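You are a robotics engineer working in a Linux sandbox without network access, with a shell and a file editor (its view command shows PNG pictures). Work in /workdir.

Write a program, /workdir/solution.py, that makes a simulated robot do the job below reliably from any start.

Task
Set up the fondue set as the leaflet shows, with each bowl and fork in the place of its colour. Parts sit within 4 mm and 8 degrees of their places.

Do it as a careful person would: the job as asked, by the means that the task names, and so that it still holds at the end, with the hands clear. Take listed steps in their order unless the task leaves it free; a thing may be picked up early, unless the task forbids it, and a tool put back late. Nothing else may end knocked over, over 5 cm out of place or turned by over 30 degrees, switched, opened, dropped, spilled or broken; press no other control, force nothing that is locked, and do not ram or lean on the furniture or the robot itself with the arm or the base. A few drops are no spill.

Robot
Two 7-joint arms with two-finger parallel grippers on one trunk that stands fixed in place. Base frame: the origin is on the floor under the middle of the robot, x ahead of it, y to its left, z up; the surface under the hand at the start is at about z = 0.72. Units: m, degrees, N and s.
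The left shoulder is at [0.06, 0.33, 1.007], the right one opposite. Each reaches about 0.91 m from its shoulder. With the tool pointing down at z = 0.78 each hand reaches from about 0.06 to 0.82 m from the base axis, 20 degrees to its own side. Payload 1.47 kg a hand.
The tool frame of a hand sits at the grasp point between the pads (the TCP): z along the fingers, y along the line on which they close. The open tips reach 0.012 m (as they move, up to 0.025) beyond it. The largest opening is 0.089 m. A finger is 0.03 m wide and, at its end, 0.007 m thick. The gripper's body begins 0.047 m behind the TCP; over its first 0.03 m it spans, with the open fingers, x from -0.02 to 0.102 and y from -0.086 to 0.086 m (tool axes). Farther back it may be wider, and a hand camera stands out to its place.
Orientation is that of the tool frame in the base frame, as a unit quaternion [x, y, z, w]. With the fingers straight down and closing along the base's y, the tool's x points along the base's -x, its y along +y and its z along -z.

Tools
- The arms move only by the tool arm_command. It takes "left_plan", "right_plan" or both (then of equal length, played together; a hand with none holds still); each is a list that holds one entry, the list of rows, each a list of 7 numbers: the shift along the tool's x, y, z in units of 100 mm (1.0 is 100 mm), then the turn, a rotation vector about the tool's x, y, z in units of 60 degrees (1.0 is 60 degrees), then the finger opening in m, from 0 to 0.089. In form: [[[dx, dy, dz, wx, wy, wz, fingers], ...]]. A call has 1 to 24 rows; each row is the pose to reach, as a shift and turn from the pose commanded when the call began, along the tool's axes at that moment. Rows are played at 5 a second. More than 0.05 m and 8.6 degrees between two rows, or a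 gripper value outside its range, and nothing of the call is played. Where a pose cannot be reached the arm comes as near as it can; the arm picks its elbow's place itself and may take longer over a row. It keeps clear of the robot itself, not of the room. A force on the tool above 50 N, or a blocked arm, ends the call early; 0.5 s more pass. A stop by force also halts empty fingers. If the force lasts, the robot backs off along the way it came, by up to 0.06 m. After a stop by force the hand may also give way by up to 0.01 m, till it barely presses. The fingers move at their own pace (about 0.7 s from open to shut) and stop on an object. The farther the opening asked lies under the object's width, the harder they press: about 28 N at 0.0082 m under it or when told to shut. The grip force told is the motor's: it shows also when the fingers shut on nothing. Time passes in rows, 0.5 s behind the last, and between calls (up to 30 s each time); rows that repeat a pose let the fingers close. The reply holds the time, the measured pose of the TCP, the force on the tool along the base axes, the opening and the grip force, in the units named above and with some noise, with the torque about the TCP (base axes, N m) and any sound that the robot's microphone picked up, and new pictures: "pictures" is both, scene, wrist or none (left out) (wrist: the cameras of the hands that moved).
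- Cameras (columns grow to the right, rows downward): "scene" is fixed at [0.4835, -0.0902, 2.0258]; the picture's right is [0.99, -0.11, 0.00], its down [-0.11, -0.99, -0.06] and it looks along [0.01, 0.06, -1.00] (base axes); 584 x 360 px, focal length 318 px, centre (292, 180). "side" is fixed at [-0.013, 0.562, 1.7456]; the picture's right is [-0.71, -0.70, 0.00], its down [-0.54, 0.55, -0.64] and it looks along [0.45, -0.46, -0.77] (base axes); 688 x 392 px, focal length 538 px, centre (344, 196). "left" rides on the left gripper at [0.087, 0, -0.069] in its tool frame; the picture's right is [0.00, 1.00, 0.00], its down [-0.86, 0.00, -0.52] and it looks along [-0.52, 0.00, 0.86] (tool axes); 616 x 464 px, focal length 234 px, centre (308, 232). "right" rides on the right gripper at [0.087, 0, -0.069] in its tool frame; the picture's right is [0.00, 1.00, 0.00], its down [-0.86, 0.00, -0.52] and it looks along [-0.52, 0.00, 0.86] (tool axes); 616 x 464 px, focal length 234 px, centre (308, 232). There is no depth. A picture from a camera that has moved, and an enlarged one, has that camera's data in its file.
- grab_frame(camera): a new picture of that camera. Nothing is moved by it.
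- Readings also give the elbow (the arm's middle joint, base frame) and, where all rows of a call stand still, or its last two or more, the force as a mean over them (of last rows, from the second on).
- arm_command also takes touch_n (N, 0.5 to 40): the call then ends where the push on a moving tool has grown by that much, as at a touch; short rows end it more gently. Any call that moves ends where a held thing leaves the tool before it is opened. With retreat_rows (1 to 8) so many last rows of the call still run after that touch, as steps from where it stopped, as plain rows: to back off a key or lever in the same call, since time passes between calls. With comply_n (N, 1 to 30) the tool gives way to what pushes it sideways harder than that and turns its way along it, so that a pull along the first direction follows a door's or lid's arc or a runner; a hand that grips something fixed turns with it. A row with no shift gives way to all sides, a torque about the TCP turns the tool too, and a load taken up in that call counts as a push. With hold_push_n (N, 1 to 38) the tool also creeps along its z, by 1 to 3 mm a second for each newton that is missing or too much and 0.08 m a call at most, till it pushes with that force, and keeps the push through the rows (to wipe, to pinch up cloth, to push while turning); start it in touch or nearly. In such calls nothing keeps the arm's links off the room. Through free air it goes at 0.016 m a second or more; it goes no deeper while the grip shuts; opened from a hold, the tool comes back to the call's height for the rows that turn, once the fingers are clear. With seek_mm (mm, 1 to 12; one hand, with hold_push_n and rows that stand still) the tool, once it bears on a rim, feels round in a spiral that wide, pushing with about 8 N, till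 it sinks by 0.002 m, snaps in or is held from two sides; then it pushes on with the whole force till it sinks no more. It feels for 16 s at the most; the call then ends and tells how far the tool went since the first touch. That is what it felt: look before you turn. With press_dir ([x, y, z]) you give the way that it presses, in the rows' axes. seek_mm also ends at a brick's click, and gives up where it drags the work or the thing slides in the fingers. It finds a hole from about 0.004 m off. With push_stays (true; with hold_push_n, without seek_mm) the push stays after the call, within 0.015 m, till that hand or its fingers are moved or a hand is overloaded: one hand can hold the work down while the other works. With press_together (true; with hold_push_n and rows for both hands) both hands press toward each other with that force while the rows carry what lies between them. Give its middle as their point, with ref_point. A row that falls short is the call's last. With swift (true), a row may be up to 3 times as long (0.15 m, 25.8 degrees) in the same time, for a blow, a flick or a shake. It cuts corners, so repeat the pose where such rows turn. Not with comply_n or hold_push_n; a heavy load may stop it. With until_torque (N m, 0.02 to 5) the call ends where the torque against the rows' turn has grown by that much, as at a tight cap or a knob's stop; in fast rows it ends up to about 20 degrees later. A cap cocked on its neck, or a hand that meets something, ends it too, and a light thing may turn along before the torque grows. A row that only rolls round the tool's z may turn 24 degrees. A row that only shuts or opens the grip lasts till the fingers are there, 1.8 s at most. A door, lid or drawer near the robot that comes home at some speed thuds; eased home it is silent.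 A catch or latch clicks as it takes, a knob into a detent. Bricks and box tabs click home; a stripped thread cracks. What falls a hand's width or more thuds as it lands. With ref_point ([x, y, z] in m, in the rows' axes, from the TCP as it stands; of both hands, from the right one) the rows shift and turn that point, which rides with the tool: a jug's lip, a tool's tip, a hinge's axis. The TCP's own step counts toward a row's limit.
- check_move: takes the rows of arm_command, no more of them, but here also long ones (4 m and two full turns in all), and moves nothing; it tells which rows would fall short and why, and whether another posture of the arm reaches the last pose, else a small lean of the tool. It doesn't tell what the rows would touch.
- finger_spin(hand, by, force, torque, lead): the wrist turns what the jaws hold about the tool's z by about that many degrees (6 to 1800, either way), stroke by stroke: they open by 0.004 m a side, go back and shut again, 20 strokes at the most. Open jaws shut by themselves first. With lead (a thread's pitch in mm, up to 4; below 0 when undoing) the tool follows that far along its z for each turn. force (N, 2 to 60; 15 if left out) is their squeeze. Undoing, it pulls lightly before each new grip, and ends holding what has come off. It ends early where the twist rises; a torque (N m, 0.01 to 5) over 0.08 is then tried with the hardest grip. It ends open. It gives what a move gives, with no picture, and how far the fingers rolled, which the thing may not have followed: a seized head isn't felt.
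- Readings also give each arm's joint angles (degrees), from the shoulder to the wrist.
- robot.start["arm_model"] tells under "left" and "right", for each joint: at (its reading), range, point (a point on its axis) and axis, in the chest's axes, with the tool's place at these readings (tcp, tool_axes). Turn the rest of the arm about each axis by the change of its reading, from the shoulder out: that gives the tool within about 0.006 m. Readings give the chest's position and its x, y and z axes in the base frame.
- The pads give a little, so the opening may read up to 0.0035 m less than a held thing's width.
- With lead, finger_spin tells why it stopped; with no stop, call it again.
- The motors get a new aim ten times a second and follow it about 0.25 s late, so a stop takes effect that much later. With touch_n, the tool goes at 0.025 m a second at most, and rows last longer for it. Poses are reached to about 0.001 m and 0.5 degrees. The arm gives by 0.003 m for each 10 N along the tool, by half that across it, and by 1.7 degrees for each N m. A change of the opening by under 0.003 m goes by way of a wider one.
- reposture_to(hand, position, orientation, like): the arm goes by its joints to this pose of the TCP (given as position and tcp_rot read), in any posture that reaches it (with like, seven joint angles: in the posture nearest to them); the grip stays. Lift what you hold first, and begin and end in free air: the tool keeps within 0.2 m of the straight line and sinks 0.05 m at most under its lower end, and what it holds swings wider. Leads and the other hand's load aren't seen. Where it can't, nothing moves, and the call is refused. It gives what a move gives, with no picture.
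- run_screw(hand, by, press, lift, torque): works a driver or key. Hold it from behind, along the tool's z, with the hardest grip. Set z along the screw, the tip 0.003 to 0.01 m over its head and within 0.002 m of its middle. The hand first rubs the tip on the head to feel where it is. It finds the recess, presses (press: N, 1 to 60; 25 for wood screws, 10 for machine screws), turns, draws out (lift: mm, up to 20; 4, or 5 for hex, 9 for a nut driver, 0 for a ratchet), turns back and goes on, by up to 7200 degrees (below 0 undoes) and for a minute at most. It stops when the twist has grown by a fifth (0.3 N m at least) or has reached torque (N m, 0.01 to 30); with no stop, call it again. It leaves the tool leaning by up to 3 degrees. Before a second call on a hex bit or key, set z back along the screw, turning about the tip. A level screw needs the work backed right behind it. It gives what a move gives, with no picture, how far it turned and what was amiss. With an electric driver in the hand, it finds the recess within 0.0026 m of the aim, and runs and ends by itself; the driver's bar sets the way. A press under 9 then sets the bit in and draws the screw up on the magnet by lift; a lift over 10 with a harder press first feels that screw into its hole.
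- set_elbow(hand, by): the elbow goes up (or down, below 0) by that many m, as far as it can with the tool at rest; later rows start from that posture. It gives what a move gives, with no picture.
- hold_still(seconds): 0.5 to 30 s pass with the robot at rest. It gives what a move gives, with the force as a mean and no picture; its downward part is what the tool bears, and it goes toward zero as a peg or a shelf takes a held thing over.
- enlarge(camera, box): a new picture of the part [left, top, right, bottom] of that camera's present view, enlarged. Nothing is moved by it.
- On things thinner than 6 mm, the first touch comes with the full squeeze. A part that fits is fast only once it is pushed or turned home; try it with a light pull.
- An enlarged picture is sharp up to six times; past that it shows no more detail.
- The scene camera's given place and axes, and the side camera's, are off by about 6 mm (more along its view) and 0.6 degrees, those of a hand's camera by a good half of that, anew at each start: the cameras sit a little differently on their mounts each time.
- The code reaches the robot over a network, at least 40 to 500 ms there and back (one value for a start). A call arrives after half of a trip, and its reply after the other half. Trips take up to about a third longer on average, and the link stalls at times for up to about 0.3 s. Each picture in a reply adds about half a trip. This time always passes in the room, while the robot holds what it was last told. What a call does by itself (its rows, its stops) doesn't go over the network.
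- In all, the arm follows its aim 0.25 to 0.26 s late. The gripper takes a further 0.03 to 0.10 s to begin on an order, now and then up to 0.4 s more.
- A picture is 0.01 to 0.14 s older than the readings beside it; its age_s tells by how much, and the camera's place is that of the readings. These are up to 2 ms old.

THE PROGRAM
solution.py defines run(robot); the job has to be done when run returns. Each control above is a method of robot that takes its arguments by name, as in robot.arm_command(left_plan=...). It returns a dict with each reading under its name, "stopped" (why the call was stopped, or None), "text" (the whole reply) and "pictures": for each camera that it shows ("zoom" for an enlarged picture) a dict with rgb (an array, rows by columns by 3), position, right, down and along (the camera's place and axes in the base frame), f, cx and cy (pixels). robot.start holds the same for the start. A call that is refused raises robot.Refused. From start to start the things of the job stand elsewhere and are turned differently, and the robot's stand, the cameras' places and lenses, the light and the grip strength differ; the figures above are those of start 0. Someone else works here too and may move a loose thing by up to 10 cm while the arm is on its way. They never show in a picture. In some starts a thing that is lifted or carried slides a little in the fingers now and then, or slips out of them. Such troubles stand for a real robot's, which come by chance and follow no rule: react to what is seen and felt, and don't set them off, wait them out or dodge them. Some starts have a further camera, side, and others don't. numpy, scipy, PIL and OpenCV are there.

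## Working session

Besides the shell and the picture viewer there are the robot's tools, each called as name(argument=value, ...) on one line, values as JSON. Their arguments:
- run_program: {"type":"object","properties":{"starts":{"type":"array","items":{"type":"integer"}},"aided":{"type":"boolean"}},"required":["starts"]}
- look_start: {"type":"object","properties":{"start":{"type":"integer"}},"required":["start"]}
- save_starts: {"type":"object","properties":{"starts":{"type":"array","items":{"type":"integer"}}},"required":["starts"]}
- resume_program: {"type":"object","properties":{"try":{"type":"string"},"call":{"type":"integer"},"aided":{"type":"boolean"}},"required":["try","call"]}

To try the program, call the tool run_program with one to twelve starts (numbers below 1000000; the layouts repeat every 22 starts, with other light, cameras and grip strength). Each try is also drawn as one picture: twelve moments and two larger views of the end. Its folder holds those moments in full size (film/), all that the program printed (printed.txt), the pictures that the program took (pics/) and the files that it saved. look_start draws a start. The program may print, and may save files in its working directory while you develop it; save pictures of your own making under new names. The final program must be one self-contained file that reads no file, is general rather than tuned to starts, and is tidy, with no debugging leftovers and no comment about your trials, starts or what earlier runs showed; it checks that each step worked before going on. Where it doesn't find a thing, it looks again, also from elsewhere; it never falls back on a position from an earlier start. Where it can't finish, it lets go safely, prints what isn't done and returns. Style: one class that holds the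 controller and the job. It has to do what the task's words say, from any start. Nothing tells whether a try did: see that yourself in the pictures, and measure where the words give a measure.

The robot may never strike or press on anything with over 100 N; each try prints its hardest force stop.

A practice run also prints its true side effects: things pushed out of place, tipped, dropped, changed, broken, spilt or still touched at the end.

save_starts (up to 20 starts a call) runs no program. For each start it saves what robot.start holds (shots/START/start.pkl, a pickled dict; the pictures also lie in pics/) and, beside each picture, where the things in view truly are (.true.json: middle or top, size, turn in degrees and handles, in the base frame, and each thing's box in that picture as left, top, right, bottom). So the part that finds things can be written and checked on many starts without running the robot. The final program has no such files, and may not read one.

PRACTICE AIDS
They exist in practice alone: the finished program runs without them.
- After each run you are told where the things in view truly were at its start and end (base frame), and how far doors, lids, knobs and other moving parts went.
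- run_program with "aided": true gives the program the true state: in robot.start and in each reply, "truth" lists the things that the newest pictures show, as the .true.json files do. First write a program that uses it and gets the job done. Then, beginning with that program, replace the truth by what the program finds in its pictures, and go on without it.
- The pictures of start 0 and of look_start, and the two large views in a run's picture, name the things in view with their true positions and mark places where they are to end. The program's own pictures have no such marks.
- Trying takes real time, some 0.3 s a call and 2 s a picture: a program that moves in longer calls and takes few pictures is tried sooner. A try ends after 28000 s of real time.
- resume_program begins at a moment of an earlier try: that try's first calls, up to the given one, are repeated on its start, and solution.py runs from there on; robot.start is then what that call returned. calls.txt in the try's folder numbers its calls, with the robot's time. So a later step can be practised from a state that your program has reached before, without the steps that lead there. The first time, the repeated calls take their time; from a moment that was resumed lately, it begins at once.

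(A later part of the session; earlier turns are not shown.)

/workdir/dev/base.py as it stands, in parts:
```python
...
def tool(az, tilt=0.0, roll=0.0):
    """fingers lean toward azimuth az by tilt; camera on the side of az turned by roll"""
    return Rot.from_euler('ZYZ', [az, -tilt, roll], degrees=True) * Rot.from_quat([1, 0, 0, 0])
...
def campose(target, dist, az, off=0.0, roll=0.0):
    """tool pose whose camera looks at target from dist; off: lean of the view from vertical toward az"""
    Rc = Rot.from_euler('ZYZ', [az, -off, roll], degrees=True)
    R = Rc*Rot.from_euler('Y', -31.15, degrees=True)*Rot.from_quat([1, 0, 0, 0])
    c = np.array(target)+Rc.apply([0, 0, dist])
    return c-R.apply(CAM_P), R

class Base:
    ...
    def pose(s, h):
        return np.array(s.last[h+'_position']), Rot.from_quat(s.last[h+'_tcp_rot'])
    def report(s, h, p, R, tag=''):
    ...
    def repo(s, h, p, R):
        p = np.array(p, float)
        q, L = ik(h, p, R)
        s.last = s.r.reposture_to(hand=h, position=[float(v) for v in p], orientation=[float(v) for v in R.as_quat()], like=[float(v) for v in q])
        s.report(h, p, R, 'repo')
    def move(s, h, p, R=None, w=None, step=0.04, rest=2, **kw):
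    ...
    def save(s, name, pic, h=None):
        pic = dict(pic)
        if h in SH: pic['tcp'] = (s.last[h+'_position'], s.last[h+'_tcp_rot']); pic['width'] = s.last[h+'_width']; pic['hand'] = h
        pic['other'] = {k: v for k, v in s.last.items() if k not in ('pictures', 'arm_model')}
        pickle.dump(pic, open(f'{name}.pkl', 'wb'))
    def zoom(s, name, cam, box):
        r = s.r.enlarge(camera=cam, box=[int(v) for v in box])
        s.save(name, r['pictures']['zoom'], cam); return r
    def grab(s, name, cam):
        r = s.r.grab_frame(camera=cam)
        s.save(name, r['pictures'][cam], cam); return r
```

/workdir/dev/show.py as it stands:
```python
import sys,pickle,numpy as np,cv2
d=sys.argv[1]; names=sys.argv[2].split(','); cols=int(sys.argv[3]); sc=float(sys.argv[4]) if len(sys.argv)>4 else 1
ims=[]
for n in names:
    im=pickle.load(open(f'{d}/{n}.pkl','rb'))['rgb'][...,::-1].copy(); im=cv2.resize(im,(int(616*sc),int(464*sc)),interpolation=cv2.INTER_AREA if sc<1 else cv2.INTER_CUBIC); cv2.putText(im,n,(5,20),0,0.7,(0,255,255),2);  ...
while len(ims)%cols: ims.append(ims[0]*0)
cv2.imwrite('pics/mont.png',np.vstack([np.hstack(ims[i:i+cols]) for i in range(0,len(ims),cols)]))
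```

View /workdir/pics/mont.png

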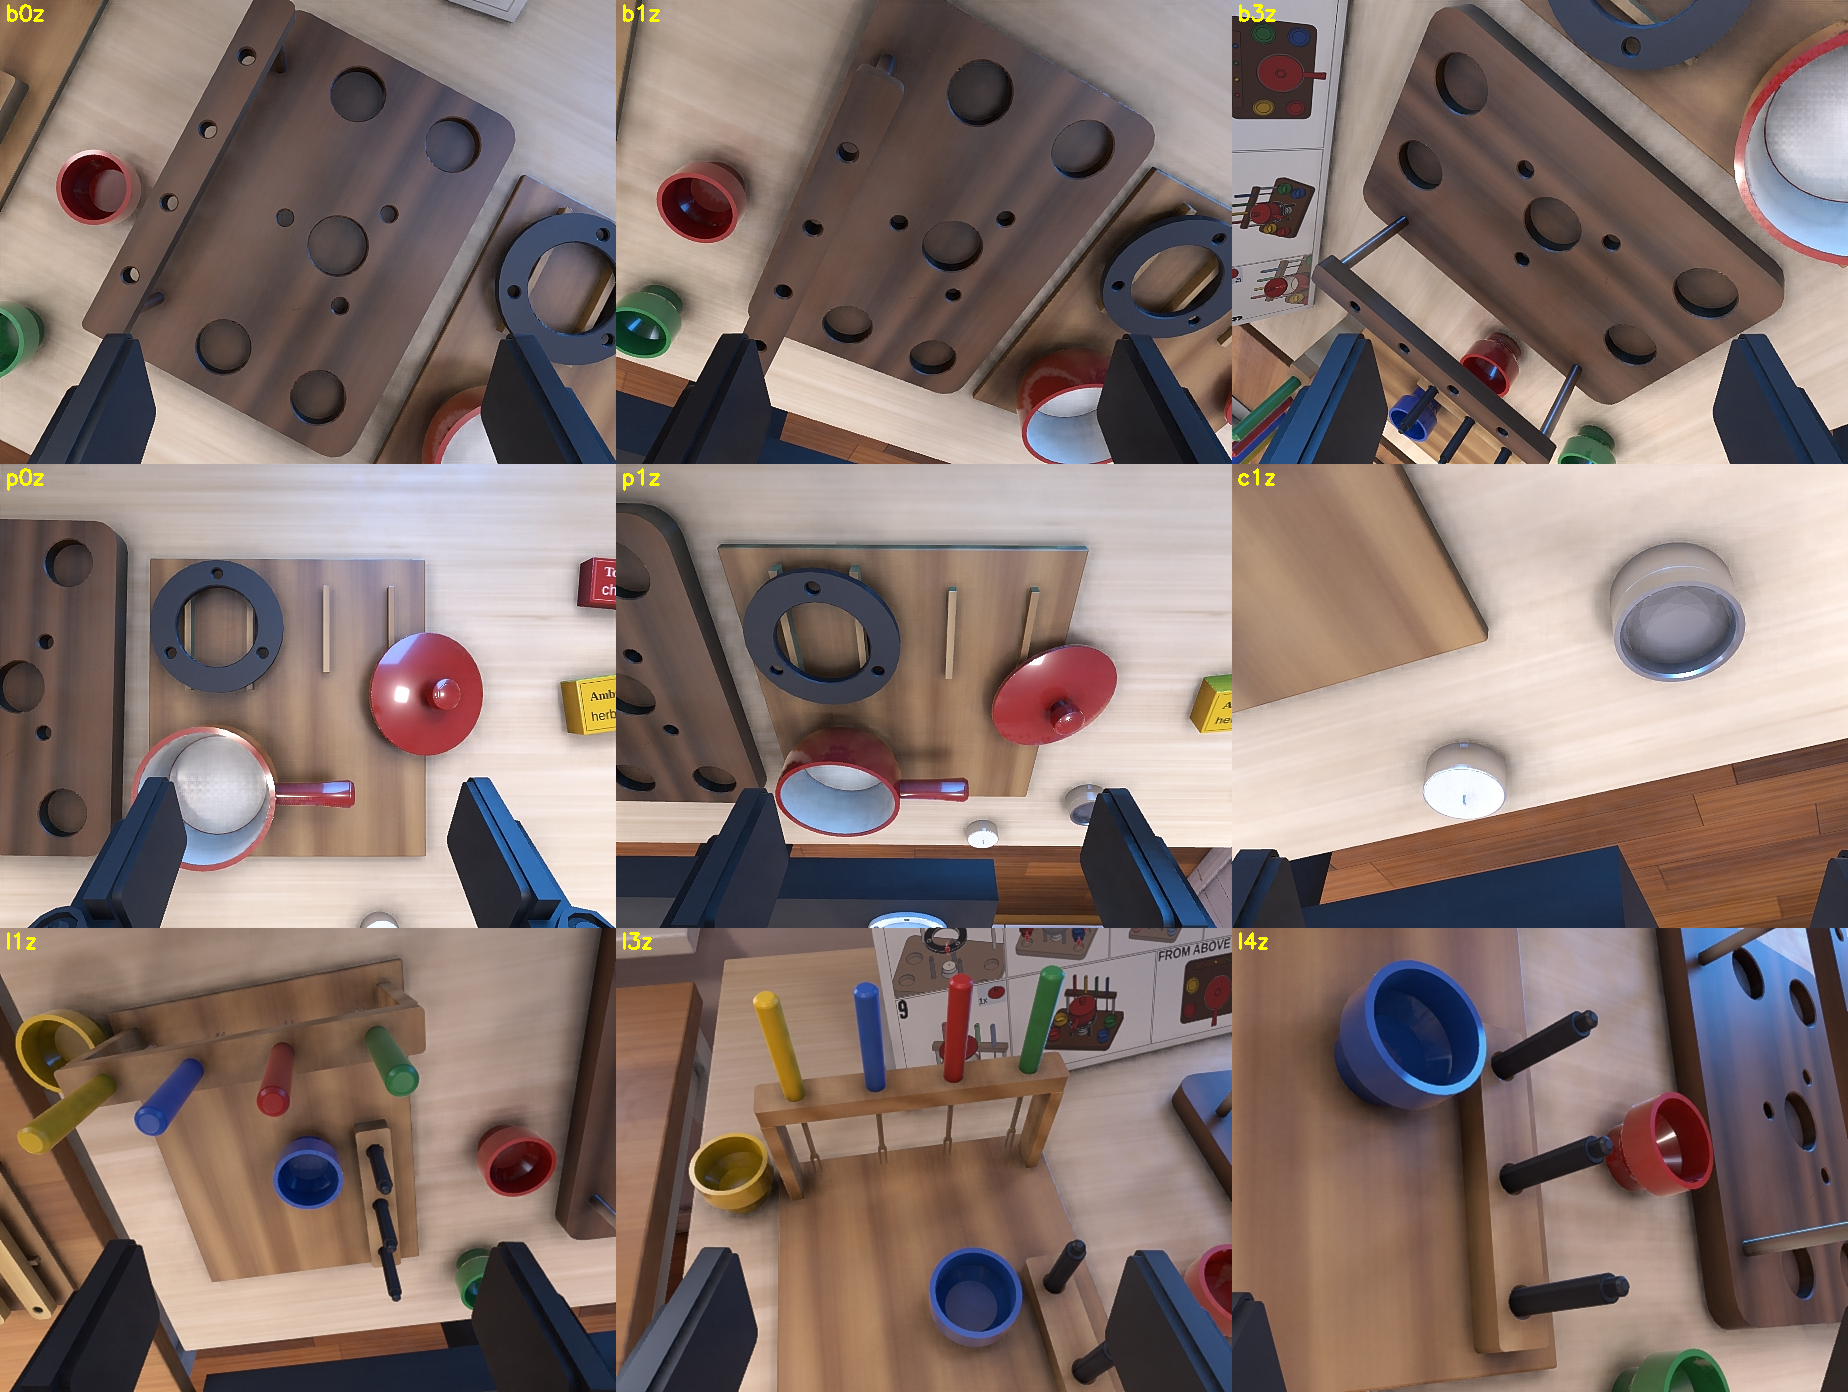

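```bash
cd /workdir; cat > dev/meas.py <<'E'
import pickle,numpy as np,cv2
from scipy.spatial.transform import Rotation as Rot
from scipy.optimize import least_squares
from scipy.ndimage import map_coordinates
np.set_printoptions(precision=4,suppress=True,linewidth=160)
class Cam:
    def __init__(s,p,corr=np.zeros(6)):
        s.pic=p; s.rgb=p['rgb']; R=np.array([p['right'],p['down'],p['along']]); u,_,v=np.linalg.svd(R); s.R0=u@v; s.p0=np.array(p['position']); s.f=p['f']; s.c=np.array([p['cx'],p['cy']])-0.5
        s.img=cv2.GaussianBlur(np.sqrt(s.rgb.astype(np.float32)+4)*16,(0,0),0.7); s.set(corr)
    def set(s,corr):
        s.p=s.p0+corr[:3]@s.R0; s.R=Rot.from_rotvec(corr[3:]).as_matrix()@s.R0
    def proj(s,X):
        q=(X-s.p)@s.R.T; return s.c+s.f*q[...,:2]/q[...,2:]
    def ray(s,uv):
        d=np.r_[(np.array(uv)-s.c)/s.f,1]@s.R; return d/np.linalg.norm(d)
    def onz(s,uv,z):
        d=s.ray(uv); return s.p+d*(z-s.p[2])/d[2]
    def sample(s,uv):
        return cv2.remap(s.img,uv[...,0].astype(np.float32),uv[...,1].astype(np.float32),cv2.INTER_LINEAR,borderMode=cv2.BORDER_REPLICATE)
    def plane(s,o,ex,ey,w,h,res):
        a,b=np.meshgrid(np.arange(-w/2,w/2,res)+res/2,np.arange(-h/2,h/2,res)+res/2)
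        uv=s.proj(np.array(o)+a[...,None]*np.array(ex)-b[...,None]*np.array(ey)).astype(np.float32)
        return cv2.remap(s.rgb,uv[...,0],uv[...,1],cv2.INTER_CUBIC)
def load(d,n,corr=np.zeros(6)): return Cam(pickle.load(open(f'{d}/{n}.pkl','rb')),corr)
def grid(im,w,h,res,step=0.01):
    im=im.copy(); ov=im.copy()
    for k in range(-50,51):
        x=int(round((w/2+k*step)/res)); y=int(round((h/2-k*step)/res)); c=(0,255,0) if k%5 else (255,255,0)
        cv2.line(ov,(x,0),(x,im.shape[0]),c,1); cv2.line(ov,(0,y),(im.shape[1],y),c,1)
        if k%2==0:
            cv2.putText(im,str(int(round(k*step*1000))),(x+1,10),0,0.35,(255,0,255),1); cv2.putText(im,str(int(round(k*step*1000))),(0,y-2),0,0.35,(255,0,255),1)
    return cv2.addWeighted(im,0.75,ov,0.25,0)
def edges(cam,X,T,rng):
    uv=cam.proj(X); t=cam.proj(X+T*1e-4)-uv; t/=np.linalg.norm(t,axis=1,keepdims=True); n=np.c_[t[:,1],-t[:,0]]
    s=np.arange(-rng-1,rng+1.01,0.5)
    pr=sum(cam.sample(uv[:,None]+n[:,None]*s[None,:,None]+k*t[:,None]) for k in(-1,0,1))/3
    g=np.linalg.norm(pr[:,2:]-pr[:,:-2],axis=2); s=s[1:-1]
    i=np.argmax((g*np.exp(-0.5*(s/rng)**2))[:,1:-1],1)+1; a=np.arange(len(X)); den=g[a,i-1]-2*g[a,i]+g[a,i+1]
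    off=s[i]+0.5*np.clip(0.5*(g[a,i-1]-g[a,i+1])/np.minimum(den,-1e-6),-1,1)
    H,W=cam.rgb.shape[:2]
    ok=(g[a,i]>4)&(uv[:,0]>rng)&(uv[:,0]<W-rng)&(uv[:,1]>rng)&(uv[:,1]<H-rng)
    return uv+n*off[:,None],n,ok
E
cat > dev/m1.py <<'E'
import sys; sys.path.insert(0,'dev')
from meas import *
d='runs/006_start0'
c=load(d,'b0z'); y=np.radians(-1); ex=[np.cos(y),np.sin(y),0]; ey=[-np.sin(y),np.cos(y),0]
ims=[grid(c.plane([.543,-.08,z],ex,ey,.34,.24,.0004),.34,.24,.0004) for z in (.742,.838)]
cv2.imwrite('pics/a.png',np.hstack(ims)[...,::-1])
E
python3 dev/m1.py
```

```text
(no output)
```

View /workdir/pics/a.png

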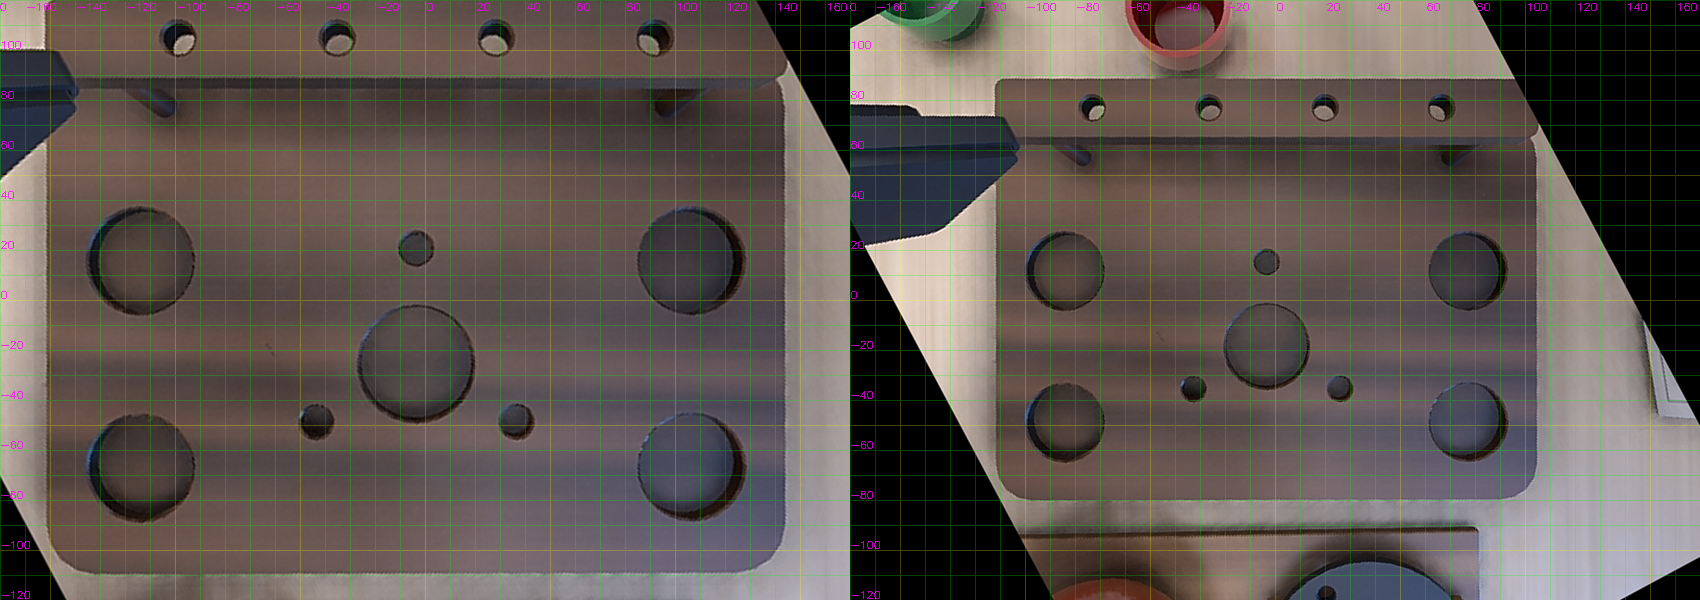

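```bash
cd /workdir; cat > dev/m2.py <<'E'
import sys; sys.path.insert(0,'dev')
from meas import *
d='runs/006_start0'
cams=[load(d,f'b{i}z') for i in range(8)]
C=np.array([[0,-25,0,24],[0,22,0,7.2],[-40.7,-48.5,0,7.2],[40.7,-48.5,0,7.2],[-112,17,0,22],[112,17,0,22],[-112,-67,0,22],[112,-67,0,22],[-72,80,98,5],[-24,80,98,5],[24,80,98,5],[72,80,98,5]])/1000
Rb=Rot.from_euler('z',-1,degrees=True).as_matrix(); o=np.array([.543,-.08,.74])
x=np.r_[np.zeros(6),C.ravel()]
ids=np.concatenate([[i]*(60 if c[3]>.01 else 30) for i,c in enumerate(C)]); ang=np.concatenate([np.arange(n)/n*2*np.pi for n in np.bincount(ids)])
def pts(x):
    c=x[6:].reshape(-1,4)[ids]; return (c[:,:3]+c[:,3:]*np.c_[np.cos(ang),np.sin(ang),0*ang])@Rb.T+o
T=np.c_[-np.sin(ang),np.cos(ang),0*ang]@Rb.T
for it,rng in enumerate([9,9,7,7,5,5,4,3,3,2,2,2]):
    obs=[]
    for c in cams: c.set(x[:6]); obs.append(edges(c,pts(x),T,rng))
    free=np.arange(6) if it<5 else np.arange(len(x))
    def res(v):
        y=x.copy(); y[free]=v; X=pts(y); out=[]
        for c,(m,n,ok) in zip(cams,obs):
            c.set(y[:6]); out.append(((c.proj(X)-m)*n).sum(1)[ok])
        return np.concatenate(out)
    r=least_squares(res,x[free],loss='cauchy',f_scale=max(.3,rng/8),x_scale=1e-3); x[free]=r.x
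    print(it,np.median(abs(r.fun)),x[:3]*1000,np.degrees(x[3:6]))
print(x[6:].reshape(-1,4)*1000)
np.save('dev/corr0R.npy',x[:6])
ims=[]
for c in cams[:4]:
    im=cv2.resize(c.rgb,None,fx=1.5,fy=1.5,interpolation=cv2.INTER_CUBIC)
    for u in (c.proj(pts(x))+.5)*1.5-.5: cv2.circle(im,(int(round(u[0])),int(round(u[1]))),0,(0,255,0),-1)
    ims.append(im)
for c,(m,n,ok) in zip(cams,obs):
    e=((c.proj(pts(x))-m)*n).sum(1)[ok]; s=least_squares(lambda v:e+n[ok]@v,[0,0],loss='cauchy',f_scale=.3).x; print(np.median(abs(e)).round(2),s.round(2))
E
python3 dev/m2.py
```

```text
0 2.2549868313314523 [ 1.542   0.6209 -8.007 ] [-0.6523  0.2695 -0.001 ]
1 2.0154291394785995 [ 2.005   0.2408 -7.6752] [-0.7     0.2747  0.0147]
2 1.746660316279621 [ 1.4026 -0.021  -7.5112] [-0.6711  0.1582  0.0491]
3 1.7215529015826279 [ 1.4025 -0.0704 -7.5072] [-0.6659  0.1545  0.0521]
4 1.4408244596981272 [ 0.8593 -0.3786 -7.243 ] [-0.6068  0.0551  0.0438]
5 0.502941406699625 [ -1.236   -3.3251 -10.2629] [-0.3773  0.1512  0.0413]
6 0.3118794040857428 [ -2.4247  -4.2638 -10.1415] [-0.2639  0.0354 -0.0524]
7 0.30477317544744664 [-2.3495 -4.3791 -9.7702] [-0.2486  0.046  -0.0796]
8 0.30214853468078245 [-2.3301 -4.3957 -9.838 ] [-0.2464  0.0489 -0.0861]
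9 0.3027865419047139 [ -2.3598  -4.3804 -10.6071] [-0.2505  0.045  -0.0697]
10 0.3023146870251302 [ -2.3725  -4.3722 -10.7643] [-0.2519  0.0433 -0.0684]
11 0.3083559018627447 [ -2.3677  -4.3715 -10.4155] [-0.2513  0.0437 -0.0686]
[[   0.5565  -21.1737    2.6991   23.8854]
 [   0.4999   25.9473    3.2331    6.7547]
 [ -40.1396  -44.5542    2.9406    6.8093]
 [  41.4261  -44.7289    3.1965    6.6897]
 [-111.7982   20.876     3.2916   21.7388]
 [ 113.3011   21.1412    3.012    21.5032]
 [-111.7392  -63.4084    3.1483   21.7476]
 [ 113.2053  -63.3537    2.9141   21.5945]
 [ -71.7783   84.6176   98.1141    4.5796]
 [ -23.5046   84.6447   98.0837    4.5704]
 [  24.7594   84.6649   98.0858    4.5745]
 [  72.9592   84.6541   98.1377    4.5596]]
0.3 [0.09 0.01]
0.32 [-0.1  -0.08]
0.39 [ 0.43 -0.28]
0.29 [-0.02  0.21]
0.37 [-0.2 -0.4]
0.22 [-0.16  0.09]
0.32 [0.23 0.1 ]
0.22 [-0.09  0.11]
```

```bash
cd /workdir; cat dev/base.py > solution.py; cat >> solution.py <<'E'

def tip(w): return 0.012+np.sqrt(0.055**2-(0.035465-(0.089-w)/2)**2)-0.042039
def run(robot):
    b = Base(robot)
    def view(name, h, t, d, az, off, roll, zoom=2.0, repo=True):
        p, R = campose(t, d, az, off, roll)
        (b.repo if repo else b.move)(h, p, R)
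        b.last = robot.hold_still(seconds=0.5)
        b.zoom(name, h, [308-308/zoom, 232-232/zoom, 308+308/zoom, 232+232/zoom])
    B = [0.54,-0.09,0.74]
    view('r0', 'right', B, 0.45, 27, -10, 0, 2.4)
    view('r1', 'right', B, 0.25, 27, -20, 0, 1.4)
    view('r2', 'right', [0.54,-0.12,0.74], 0.2, 90, -20, 0, 1.0)
    view('r3', 'right', B, 0.33, -60, -25, 0, 1.8)
    view('r4', 'right', B, 0.33, 120, -30, 0, 1.8)
    view('r5', 'right', B, 0.30, 160, -35, 0, 1.6)
    b.repo('right', [0.35,-0.35,1.1], tool(0))
    view('l0', 'left', B, 0.42, -40, 10, 0, 2.2)
    view('l1', 'left', B, 0.28, -40, 0, 0, 1.5)
    view('l2', 'left', B, 0.30, -120, -10, 0, 1.6)
    view('l3', 'left', B, 0.33, 50, -10, 0, 1.8)
    view('l4', 'left', B, 0.33, 120, -30, 0, 1.8)
    view('l5', 'left', B, 0.33, -170, -30, 0, 1.8)
    D = np.array([0.45,-0.15,1.02])
    b.repo('left', [0.40,0.3,1.1], tool(-40, 40))
    p, R = campose(D, 0.30, -90, 90, 0); b.repo('left', p, R)
    def show(name, h, p, R, zoom, at=(308,232)):
        b.repo(h, p, R); b.last = robot.hold_still(seconds=1.0)
        print(name, b.last[h+'_ft_force'], b.last[h+'_moment'], b.last[h+'_width'], b.last[h+'_gripper_force'])
        b.zoom(name, 'left' if h=='right' else 'right', [at[0]-308/zoom, at[1]-232/zoom, at[0]+308/zoom, at[1]+232/zoom])
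    show('h0', 'right', D-[0,0,0.1], tool(0), 1.6, (308, 200))
    show('h1', 'right', D-[0,0,0.1], tool(-90), 1.6, (308, 200))
    b.move('right', D-[0,0,0.05], tool(-90), w=0.03, rest=4)
    show('h2', 'right', D-[0,0,0.05], tool(-90), 2.5, (308, 220))
    def fetch(name, h, p, R, wopen, w, ztip, zoom, lift=0.12, dz=0.03, az=0):
        q = np.array([p[0], p[1], ztip+tip(w)])
        b.repo(h, q+[0,0,lift+0.06], R); b.move(h, q+[0,0,lift], R, w=wopen)
        b.move(h, q, R); b.move(h, q, R, rest=1); b.grab(name+'_pre', h)
        b.move(h, q, R, w=0, rest=5)
        b.move(h, q+[0,0,lift], R)
        b.move(h, q+[0,0,lift+0.06], R)
        b.zoom(name+'_in', h, [154, 130, 462, 362])
        show(name, h, D+[0,0,dz], tool(az), zoom)
        b.repo(h, q+[0,0,lift+0.06], R); b.move(h, q+[0,0,lift], R); b.move(h, q+[0,0,0.01], R); b.move(h, q+[0,0,0.001], R)
        b.move(h, q+[0,0,0.001], R, w=wopen, rest=4); b.move(h, q+[0,0,lift], R)
    fetch('cup', 'right', [0.378,-0.539], tool(0), 0.07, 0.045, 0.734, 6)
    fetch('tea', 'right', [0.311,-0.427], tool(0), 0.07, 0.038, 0.729, 6)
    fetch('ring', 'right', [0.597-0.047,-0.278], tool(90), 0.045, 0.023, 0.733, 4, az=-90)
    fetch('pot', 'right', [0.455,-0.31+0.052], tool(0), 0.04, 0.006, 0.765, 3, az=90)
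    fetch('lid', 'right', [0.537,-0.475], tool(0), 0.06, 0.02, 0.760, 4)
    D = np.array([0.45,0.15,1.02])
    b.repo('left', [0.40,0.4,1.1], tool(0))
    b.repo('right', [0.40,-0.3,1.1], tool(40, 40))
    p, R = campose(D, 0.30, 90, 90, 0); b.repo('right', p, R)
    fetch('bowl', 'left', [0.36,0.1], tool(-60), 0.08, 0.054, 0.748, 6, dz=0.035, az=-90)
    fetch('leg', 'left', [0.415,0.195], tool(0), 0.04, 0.012, 0.778, 6, dz=0.04, az=-90)
    fetch('fork', 'left', [0.64,0.345], tool(90), 0.04, 0.013, 0.872, 3.5, lift=0.09, dz=0.08, az=-90)
E
```

```text
(no output)
```

run_program(starts=[0])

```text
start 0: the program crashed; ended at 56 s after 39 calls; force stops 0; side effects: none; picture: runs/007_start0/film.png
truly, at the start (base frame, m): fondue board middle [0.543, -0.08, 0.779], turned -1.0 degrees; stand leg middle [0.415, 0.195, 0.768], turned -90.0 degrees; stand leg middle [0.47, 0.195, 0.768], turned -90.0 degrees; stand leg middle [0.525, 0.195, 0.768], turned -90.0 degrees; candle cup middle [0.378, -0.539, 0.732], turned 54.0 degrees; tea light middle [0.311, -0.427, 0.728], turned -75.0 degrees; pot ring middle [0.597, -0.278, 0.744], turned -90.0 degrees; fondue pot middle [0.455, -0.31, 0.758], turned 0.0 degrees; fondue lid middle [0.537, -0.471, 0.75], turned -90.0 degrees; red dip bowl middle [0.499, 0.082, 0.741], turned -45.0 degrees; red fondue fork middle [0.64, 0.245, 0.824], turned -90.0 degrees; yellow dip bowl middle [0.647, 0.408, 0.741], turned -33.0 degrees; yellow fondue fork middle [0.64, 0.345, 0.824], turned -90.0 degrees; green dip bowl middle [0.36, 0.1, 0.741], turned -15.0 degrees; green fondue fork middle [0.64, 0.195, 0.824], turned -90.0 degrees; blue dip bowl middle [0.521, 0.252, 0.749], turned -32.0 degrees
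truly, at the end (base frame, m): fondue board middle [0.543, -0.08, 0.779], turned -1.0 degrees; stand leg middle [0.415, 0.195, 0.768], turned -90.0 degrees; stand leg middle [0.47, 0.195, 0.768], turned -90.0 degrees; stand leg middle [0.525, 0.195, 0.768], turned -90.0 degrees; candle cup middle [0.378, -0.539, 0.732], turned 54.0 degrees; tea light middle [0.311, -0.427, 0.728], turned -75.0 degrees; pot ring middle [0.597, -0.278, 0.744], turned -90.0 degrees; fondue pot middle [0.455, -0.31, 0.758], turned 0.0 degrees; fondue lid middle [0.537, -0.471, 0.75], turned -90.0 degrees; red dip bowl middle [0.499, 0.082, 0.741], turned -45.0 degrees; red fondue fork middle [0.64, 0.245, 0.824], turned -90.0 degrees; yellow dip bowl middle [0.647, 0.408, 0.741], turned -33.0 degrees; yellow fondue fork middle [0.64, 0.345, 0.824], turned -90.0 degrees; green dip bowl middle [0.36, 0.1, 0.741], turned -15.0 degrees; green fondue fork middle [0.64, 0.195, 0.824], turned -90.0 degrees; blue dip bowl middle [0.521, 0.252, 0.749], turned -32.0 degrees
 101.  -7.  65.  85.]
repo right [ 0.5   -0.021  0.955] err [0.2 0.2 0.1] rot 0.32 t 19.8 [31.0, 13.4, 4.1, 102.2, 0.0, 64.3, -85.2] [ 35.  13.   0. 102.   1.  64. -86.]
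repo right [ 0.464 -0.062  0.923] err [-0.4  0.   0.4] rot 0.14 t 22.4 [28.0, 4.0, 6.9, 120.3, -4.4, 53.7, -122.7] [  35.    4.    0.  120.   -4.   53. -123.]
repo right [ 0.35 -0.35  1.1 ] err [0.2 0.1 0.4] rot 0.16 t 26.6 [-3.7, -35.9, -0.2, 126.9, -0.1, 89.0, -3.7] [ -4. -36.   0. 127.   0.  89.  -4.]
repo left [ 0.469 -0.03   1.044] err [-0.2  0.1 -0.5] rot 0.26 t 29.9 [39.7, -10.8, 1.6, 134.2, -2.1, 15.6, 3.4] [ 41. -11.  -0. 134.  -3.  15.   4.]
repo left [ 0.51  -0.065  0.916] err [-0.2 -0.  -0.4] rot 0.2 t 32.2 [38.7, 12.3, 2.4, 124.0, -4.4, 12.5, 5.1] [ 41.  12.  -0. 124.  -3.  13.   4.]
repo left [ 0.542 -0.086  0.94 ] err [0.4 0.  0.2] rot 0.25 t 36.2 [31.9, 33.2, 2.5, 78.0, 21.4, 68.8, -94.0] [ 34.  33.  -0.  78.  23.  69. -95.]
repo left [ 0.541 -0.089  0.969] err [ 0.6  0.3 -0. ] rot 0.23 t 41.9 [48.4, 37.4, 0.2, 65.7, -21.3, 81.0, 102.7] [ 49.  37.  -0.  66. -21.  81. 103.]
repo left [ 0.5   -0.021  0.955] err [0.3 0.3 0. ] rot 0.25 t 45.0 [40.6, 19.4, -2.3, 93.6, 0.4, 68.2, 158.4] [ 39.  19.  -0.  94.  -0.  68. 159.]
repo left [ 0.462 -0.104  0.955] err [ 0.3  0.5 -0.3] rot 0.13 t 52.4 [43.0, 24.7, 4.8, 86.1, -1.0, 69.9, -122.3] [  47.   25.   -0.   86.    1.   70. -124.]
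repo left [0.4 0.3 1.1] err [-0.5  0.2  0. ] rot 0.25 t 55.7 [-11.6, -50.1, -0.8, 147.7, 35.1, 60.4, -64.0] [-13. -50.  -0. 147.  36.  61. -65.]
Traceback (most recent call last):
  File "solution.py", line 98, in run
    p, R = campose(D, 0.30, -90, 90, 0); b.repo('left', p, R)
                                         ~~~~~~^^^^^^^^^^^^^^
  File "solution.py", line 44, in repo
    s.last = s.r.reposture_to(hand=h, position=[float(v) for v in p], orientation=[float(v) for v in R.as_quat()], like=[float(v) for v in q])
             ~~~~~~~~~~~~~~~~^^^^^^^^^^^^^^^^^^^^^^^^^^^^^^^^^^^^^^^^^^^^^^^^^^^^^^^^^^^^^^^^^^^^^^^^^^^^^^^^^^^^^^^^^^^^^^^^^^^^^^^^^^^^^^^^^
Refused: it found no way there; nothing moved
```

```bash
cd /workdir; tail -3 runs/007_start0/calls.txt; python3 - <<'E'
s=open('solution.py').read()
a=s.index("    B = [0.54,-0.09,0.74]"); b=s.index("    D = np.array([0.45,-0.15,1.02])")
s=s[:a]+s[b:]
s=s.replace("""    b.repo('left', [0.40,0.3,1.1], tool(-40, 40))
    p, R = campose(D, 0.30, -90, 90, 0); b.repo('left', p, R)""","""    p, R = campose(D, 0.30, -75, 90, 0); b.move('left', p, R)""")
s=s.replace("D = np.array([0.45,-0.15,1.02])","D = np.array([0.55,-0.15,1.02])").replace("D = np.array([0.45,0.15,1.02])","D = np.array([0.55,0.15,1.02])")
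s=s.replace("p, R = campose(D, 0.30, 90, 90, 0); b.repo('right', p, R)","p, R = campose(D, 0.30, 75, 90, 0); b.move('right', p, R)")
s=s.replace("tool(0), 1.6","tool(15), 1.6").replace("tool(-90)","tool(-75)").replace("4, az=-90)","4, az=-75)").replace("3, az=90)","3, az=105)").replace("dz=0.03, az=0","dz=0.03, az=15").replace("az=-90)","az=-105)")
s=s.replace("""        s.last = s.r.reposture_to(hand=h, position=[float(v) for v in p], orientation=[float(v) for v in R.as_quat()], like=[float(v) for v in q])
""","""        try: s.last = s.r.reposture_to(hand=h, position=[float(v) for v in p], orientation=[float(v) for v in R.as_quat()], like=[float(v) for v in q])
        except s.r.Refused as e:
            print('refused', e); return s.move(h, p, R)
""")
open('solution.py','w').write(s)
E
```

```text
36 53.4 s hold_still
37 53.5 s enlarge
38 55.7 s reposture_to
```

resume_program(try="runs/007_start0", call=38)

```text
start 0: the program ran to its end; ended at 283 s after 158 calls; force stops 0; side effects: none; picture: runs/008_start0/film.png
truly, at the start (base frame, m): fondue board middle [0.543, -0.08, 0.779], turned -1.0 degrees; stand leg middle [0.415, 0.195, 0.768], turned -90.0 degrees; stand leg middle [0.47, 0.195, 0.768], turned -90.0 degrees; stand leg middle [0.525, 0.195, 0.768], turned -90.0 degrees; candle cup middle [0.378, -0.539, 0.732], turned 54.0 degrees; tea light middle [0.311, -0.427, 0.728], turned -75.0 degrees; pot ring middle [0.597, -0.278, 0.744], turned -90.0 degrees; fondue pot middle [0.455, -0.31, 0.758], turned 0.0 degrees; fondue lid middle [0.537, -0.471, 0.75], turned -90.0 degrees; red dip bowl middle [0.499, 0.082, 0.741], turned -45.0 degrees; red fondue fork middle [0.64, 0.245, 0.824], turned -90.0 degrees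; yellow dip bowl middle [0.647, 0.408, 0.741], turned -33.0 degrees; yellow fondue fork middle [0.64, 0.345, 0.824], turned -90.0 degrees; green dip bowl middle [0.36, 0.1, 0.741], turned -15.0 degrees; green fondue fork middle [0.64, 0.195, 0.824], turned -90.0 degrees; blue dip bowl middle [0.521, 0.252, 0.749], turned -32.0 degrees
truly, at the end (base frame, m): fondue board middle [0.543, -0.08, 0.779], turned -1.0 degrees; stand leg middle [0.414, 0.195, 0.768], turned -89.0 degrees; stand leg middle [0.47, 0.195, 0.768], turned -90.0 degrees; stand leg middle [0.525, 0.195, 0.768], turned -90.0 degrees; candle cup middle [0.378, -0.539, 0.732], turned 55.0 degrees; tea light middle [0.312, -0.428, 0.728], turned -76.0 degrees; pot ring middle [0.597, -0.279, 0.744], turned -90.0 degrees; fondue pot middle [0.451, -0.304, 0.758], turned 2.0 degrees; fondue lid middle [0.537, -0.474, 0.75], turned -90.0 degrees; red dip bowl middle [0.499, 0.082, 0.741], turned -45.0 degrees; red fondue fork middle [0.64, 0.245, 0.824], turned -90.0 degrees; yellow dip bowl middle [0.647, 0.408, 0.741], turned -33.0 degrees; yellow fondue fork middle [0.64, 0.346, 0.824], turned -90.0 degrees; green dip bowl middle [0.359, 0.101, 0.741], turned -15.0 degrees; green fondue fork middle [0.64, 0.195, 0.824], turned -90.0 degrees; blue dip bowl middle [0.521, 0.252, 0.749], turned -32.0 degrees
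8, 0.2, 34.1, 20.1] [ 21.  -1.  -0. 147.  -0.  34.  21.]
move left [0.415 0.195 0.804] err [-0.4  0.8 -0.7] rot 0.5 t 252.2 [18.6, 0.7, 2.3, 147.3, -0.7, 32.0, 21.8] [ 21.   1.  -0. 147.   0.  32.  21.]
move left [0.415 0.195 0.804] err [ 0.5 -0.3  0.1] rot 0.16 t 253.8 [18.5, 0.7, 2.3, 147.2, 0.0, 32.1, 20.7] [ 21.   1.  -0. 147.   0.  32.  21.]
move left [0.415 0.195 0.923] err [2.5 0.6 0.4] rot 0.16 t 255.3 [18.1, -13.8, 2.4, 139.0, 0.7, 54.7, 19.9] [ 21. -14.  -0. 139.  -0.  55.  21.]
repo left [0.64  0.345 1.047] err [0.3 0.4 0.5] rot 0.16 t 257.4 [-0.3, 21.1, -1.7, 76.3, 0.6, 82.5, 88.1] [-1. 21. -0. 76. -0. 83. 89.]
move left [0.64  0.345 0.987] err [-0.7  1.4  0.2] rot 0.18 t 258.8 [-0.1, 20.9, -1.9, 86.5, 0.8, 72.6, 87.8] [-1. 21. -0. 86.  0. 73. 89.]
move left [0.64  0.345 0.897] err [ 1.9  1.  -0.9] rot 0.18 t 260.3 [0.1, 25.1, -2.1, 95.5, 1.1, 59.4, 87.6] [-1. 25. -0. 96. -0. 59. 89.]
move left [0.64  0.345 0.897] err [-0.9 -1.2  0.7] rot 0.41 t 261.3 [0.6, 24.3, -2.2, 96.4, 0.5, 59.2, 88.3] [-1. 25. -0. 96. -0. 59. 89.]
move left [0.64  0.345 0.897] err [ 0.1 -0.3 -0.3] rot 0.49 t 263.1 [0.3, 25.1, -2.1, 95.3, 1.0, 60.1, 87.8] [-1. 25. -0. 96. -0. 59. 89.]
move left [0.64  0.345 0.987] err [-0.8  0.2  1.1] rot 0.11 t 264.7 [0.5, 20.8, -2.5, 86.4, 1.0, 72.7, 87.8] [-1. 21. -0. 86.  0. 73. 89.]
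move left [0.64  0.345 1.047] err [-0.8 -1.5 -0.3] rot 0.11 t 266.1 [0.6, 20.8, -2.6, 76.9, 1.0, 82.3, 88.0] [-1. 21. -0. 76. -0. 83. 89.]
repo left [0.55 0.15 1.1 ] err [-0.2  0.  -0.6] rot 0.12 t 270.2 [15.6, 9.3, 5.1, 83.9, -0.7, 86.8, -84.3] [ 20.   9.  -0.  84.  -0.  87. -85.]
fork [0.9, 0.1, -1.3] [0.01, 0.0, -0.02] 0.0131 28.0
repo left [0.64  0.345 1.047] err [-0.2  0.4 -0.1] rot 0.23 t 276.1 [1.3, 21.1, -3.5, 76.5, 1.1, 82.4, 87.6] [-1. 21. -0. 76. -0. 83. 89.]
move left [0.64  0.345 0.987] err [-1.2 -0.5 -1.7] rot 0.36 t 277.4 [1.4, 20.8, -3.6, 86.9, 1.7, 72.3, 87.7] [-1. 21. -0. 86.  0. 73. 89.]
move left [0.64  0.345 0.907] err [-1.3 -0.2  0.3] rot 0.3 t 278.8 [-0.5, 23.7, -1.0, 95.6, 0.2, 60.6, 88.7] [-1. 24. -0. 95. -0. 61. 89.]
move left [0.64  0.345 0.898] err [-0.1  0.5  0.1] rot 0.41 t 280.0 [-0.9, 24.7, -0.8, 95.7, 0.7, 59.7, 87.6] [-1. 25. -0. 96. -0. 60. 89.]
move left [0.64  0.345 0.898] err [ 1.7 -0.5  0.3] rot 0.23 t 281.5 [-0.5, 24.9, -1.0, 95.3, 0.3, 59.8, 88.7] [-1. 25. -0. 96. -0. 60. 89.]
move left [0.64  0.345 0.987] err [-0.2  1.6  2.1] rot 0.23 t 283.1 [-0.4, 21.0, -1.5, 86.0, 0.3, 73.0, 88.4] [-1. 21. -0. 86.  0. 73. 89.]
```

```bash
cd /workdir; grep -v '^move\|^repo' runs/008_start0/printed.txt; python3 dev/show.py runs/008_start0 h0,h1,h2,cup,tea,ring,pot,lid,bowl,leg,fork,fork_in 3
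```

```text
h0 [0.0, -0.2, 0.0] [-0.01, -0.03, -0.01] 0.089 0.1
h1 [-0.8, 0.4, -0.1] [-0.01, -0.01, -0.01] 0.089 0.0
h2 [0.2, 0.8, 0.2] [0.02, -0.01, 0.01] 0.0298 0.1
cup [0.1, -0.1, 0.3] [0.01, -0.02, -0.03] 0.0453 27.7
tea [-0.1, -0.2, 0.1] [0.0, -0.02, -0.05] 0.0376 28.1
ring [-0.6, 1.4, -2.0] [-0.03, -0.11, -0.02] 0.0256 27.8
pot [0.4, 0.7, -0.2] [-0.02, 0.02, -0.02] 0.0002 23.0
lid [0.9, -0.2, -1.8] [0.01, 0.02, 0.0] 0.0271 27.4
bowl [-0.4, 0.5, -1.5] [-0.02, 0.0, 0.02] 0.0562 28.0
leg [-0.4, 0.0, -0.4] [0.0, 0.01, -0.01] 0.012 27.7
fork [0.9, 0.1, -1.3] [0.01, 0.0, -0.02] 0.0131 28.0
```

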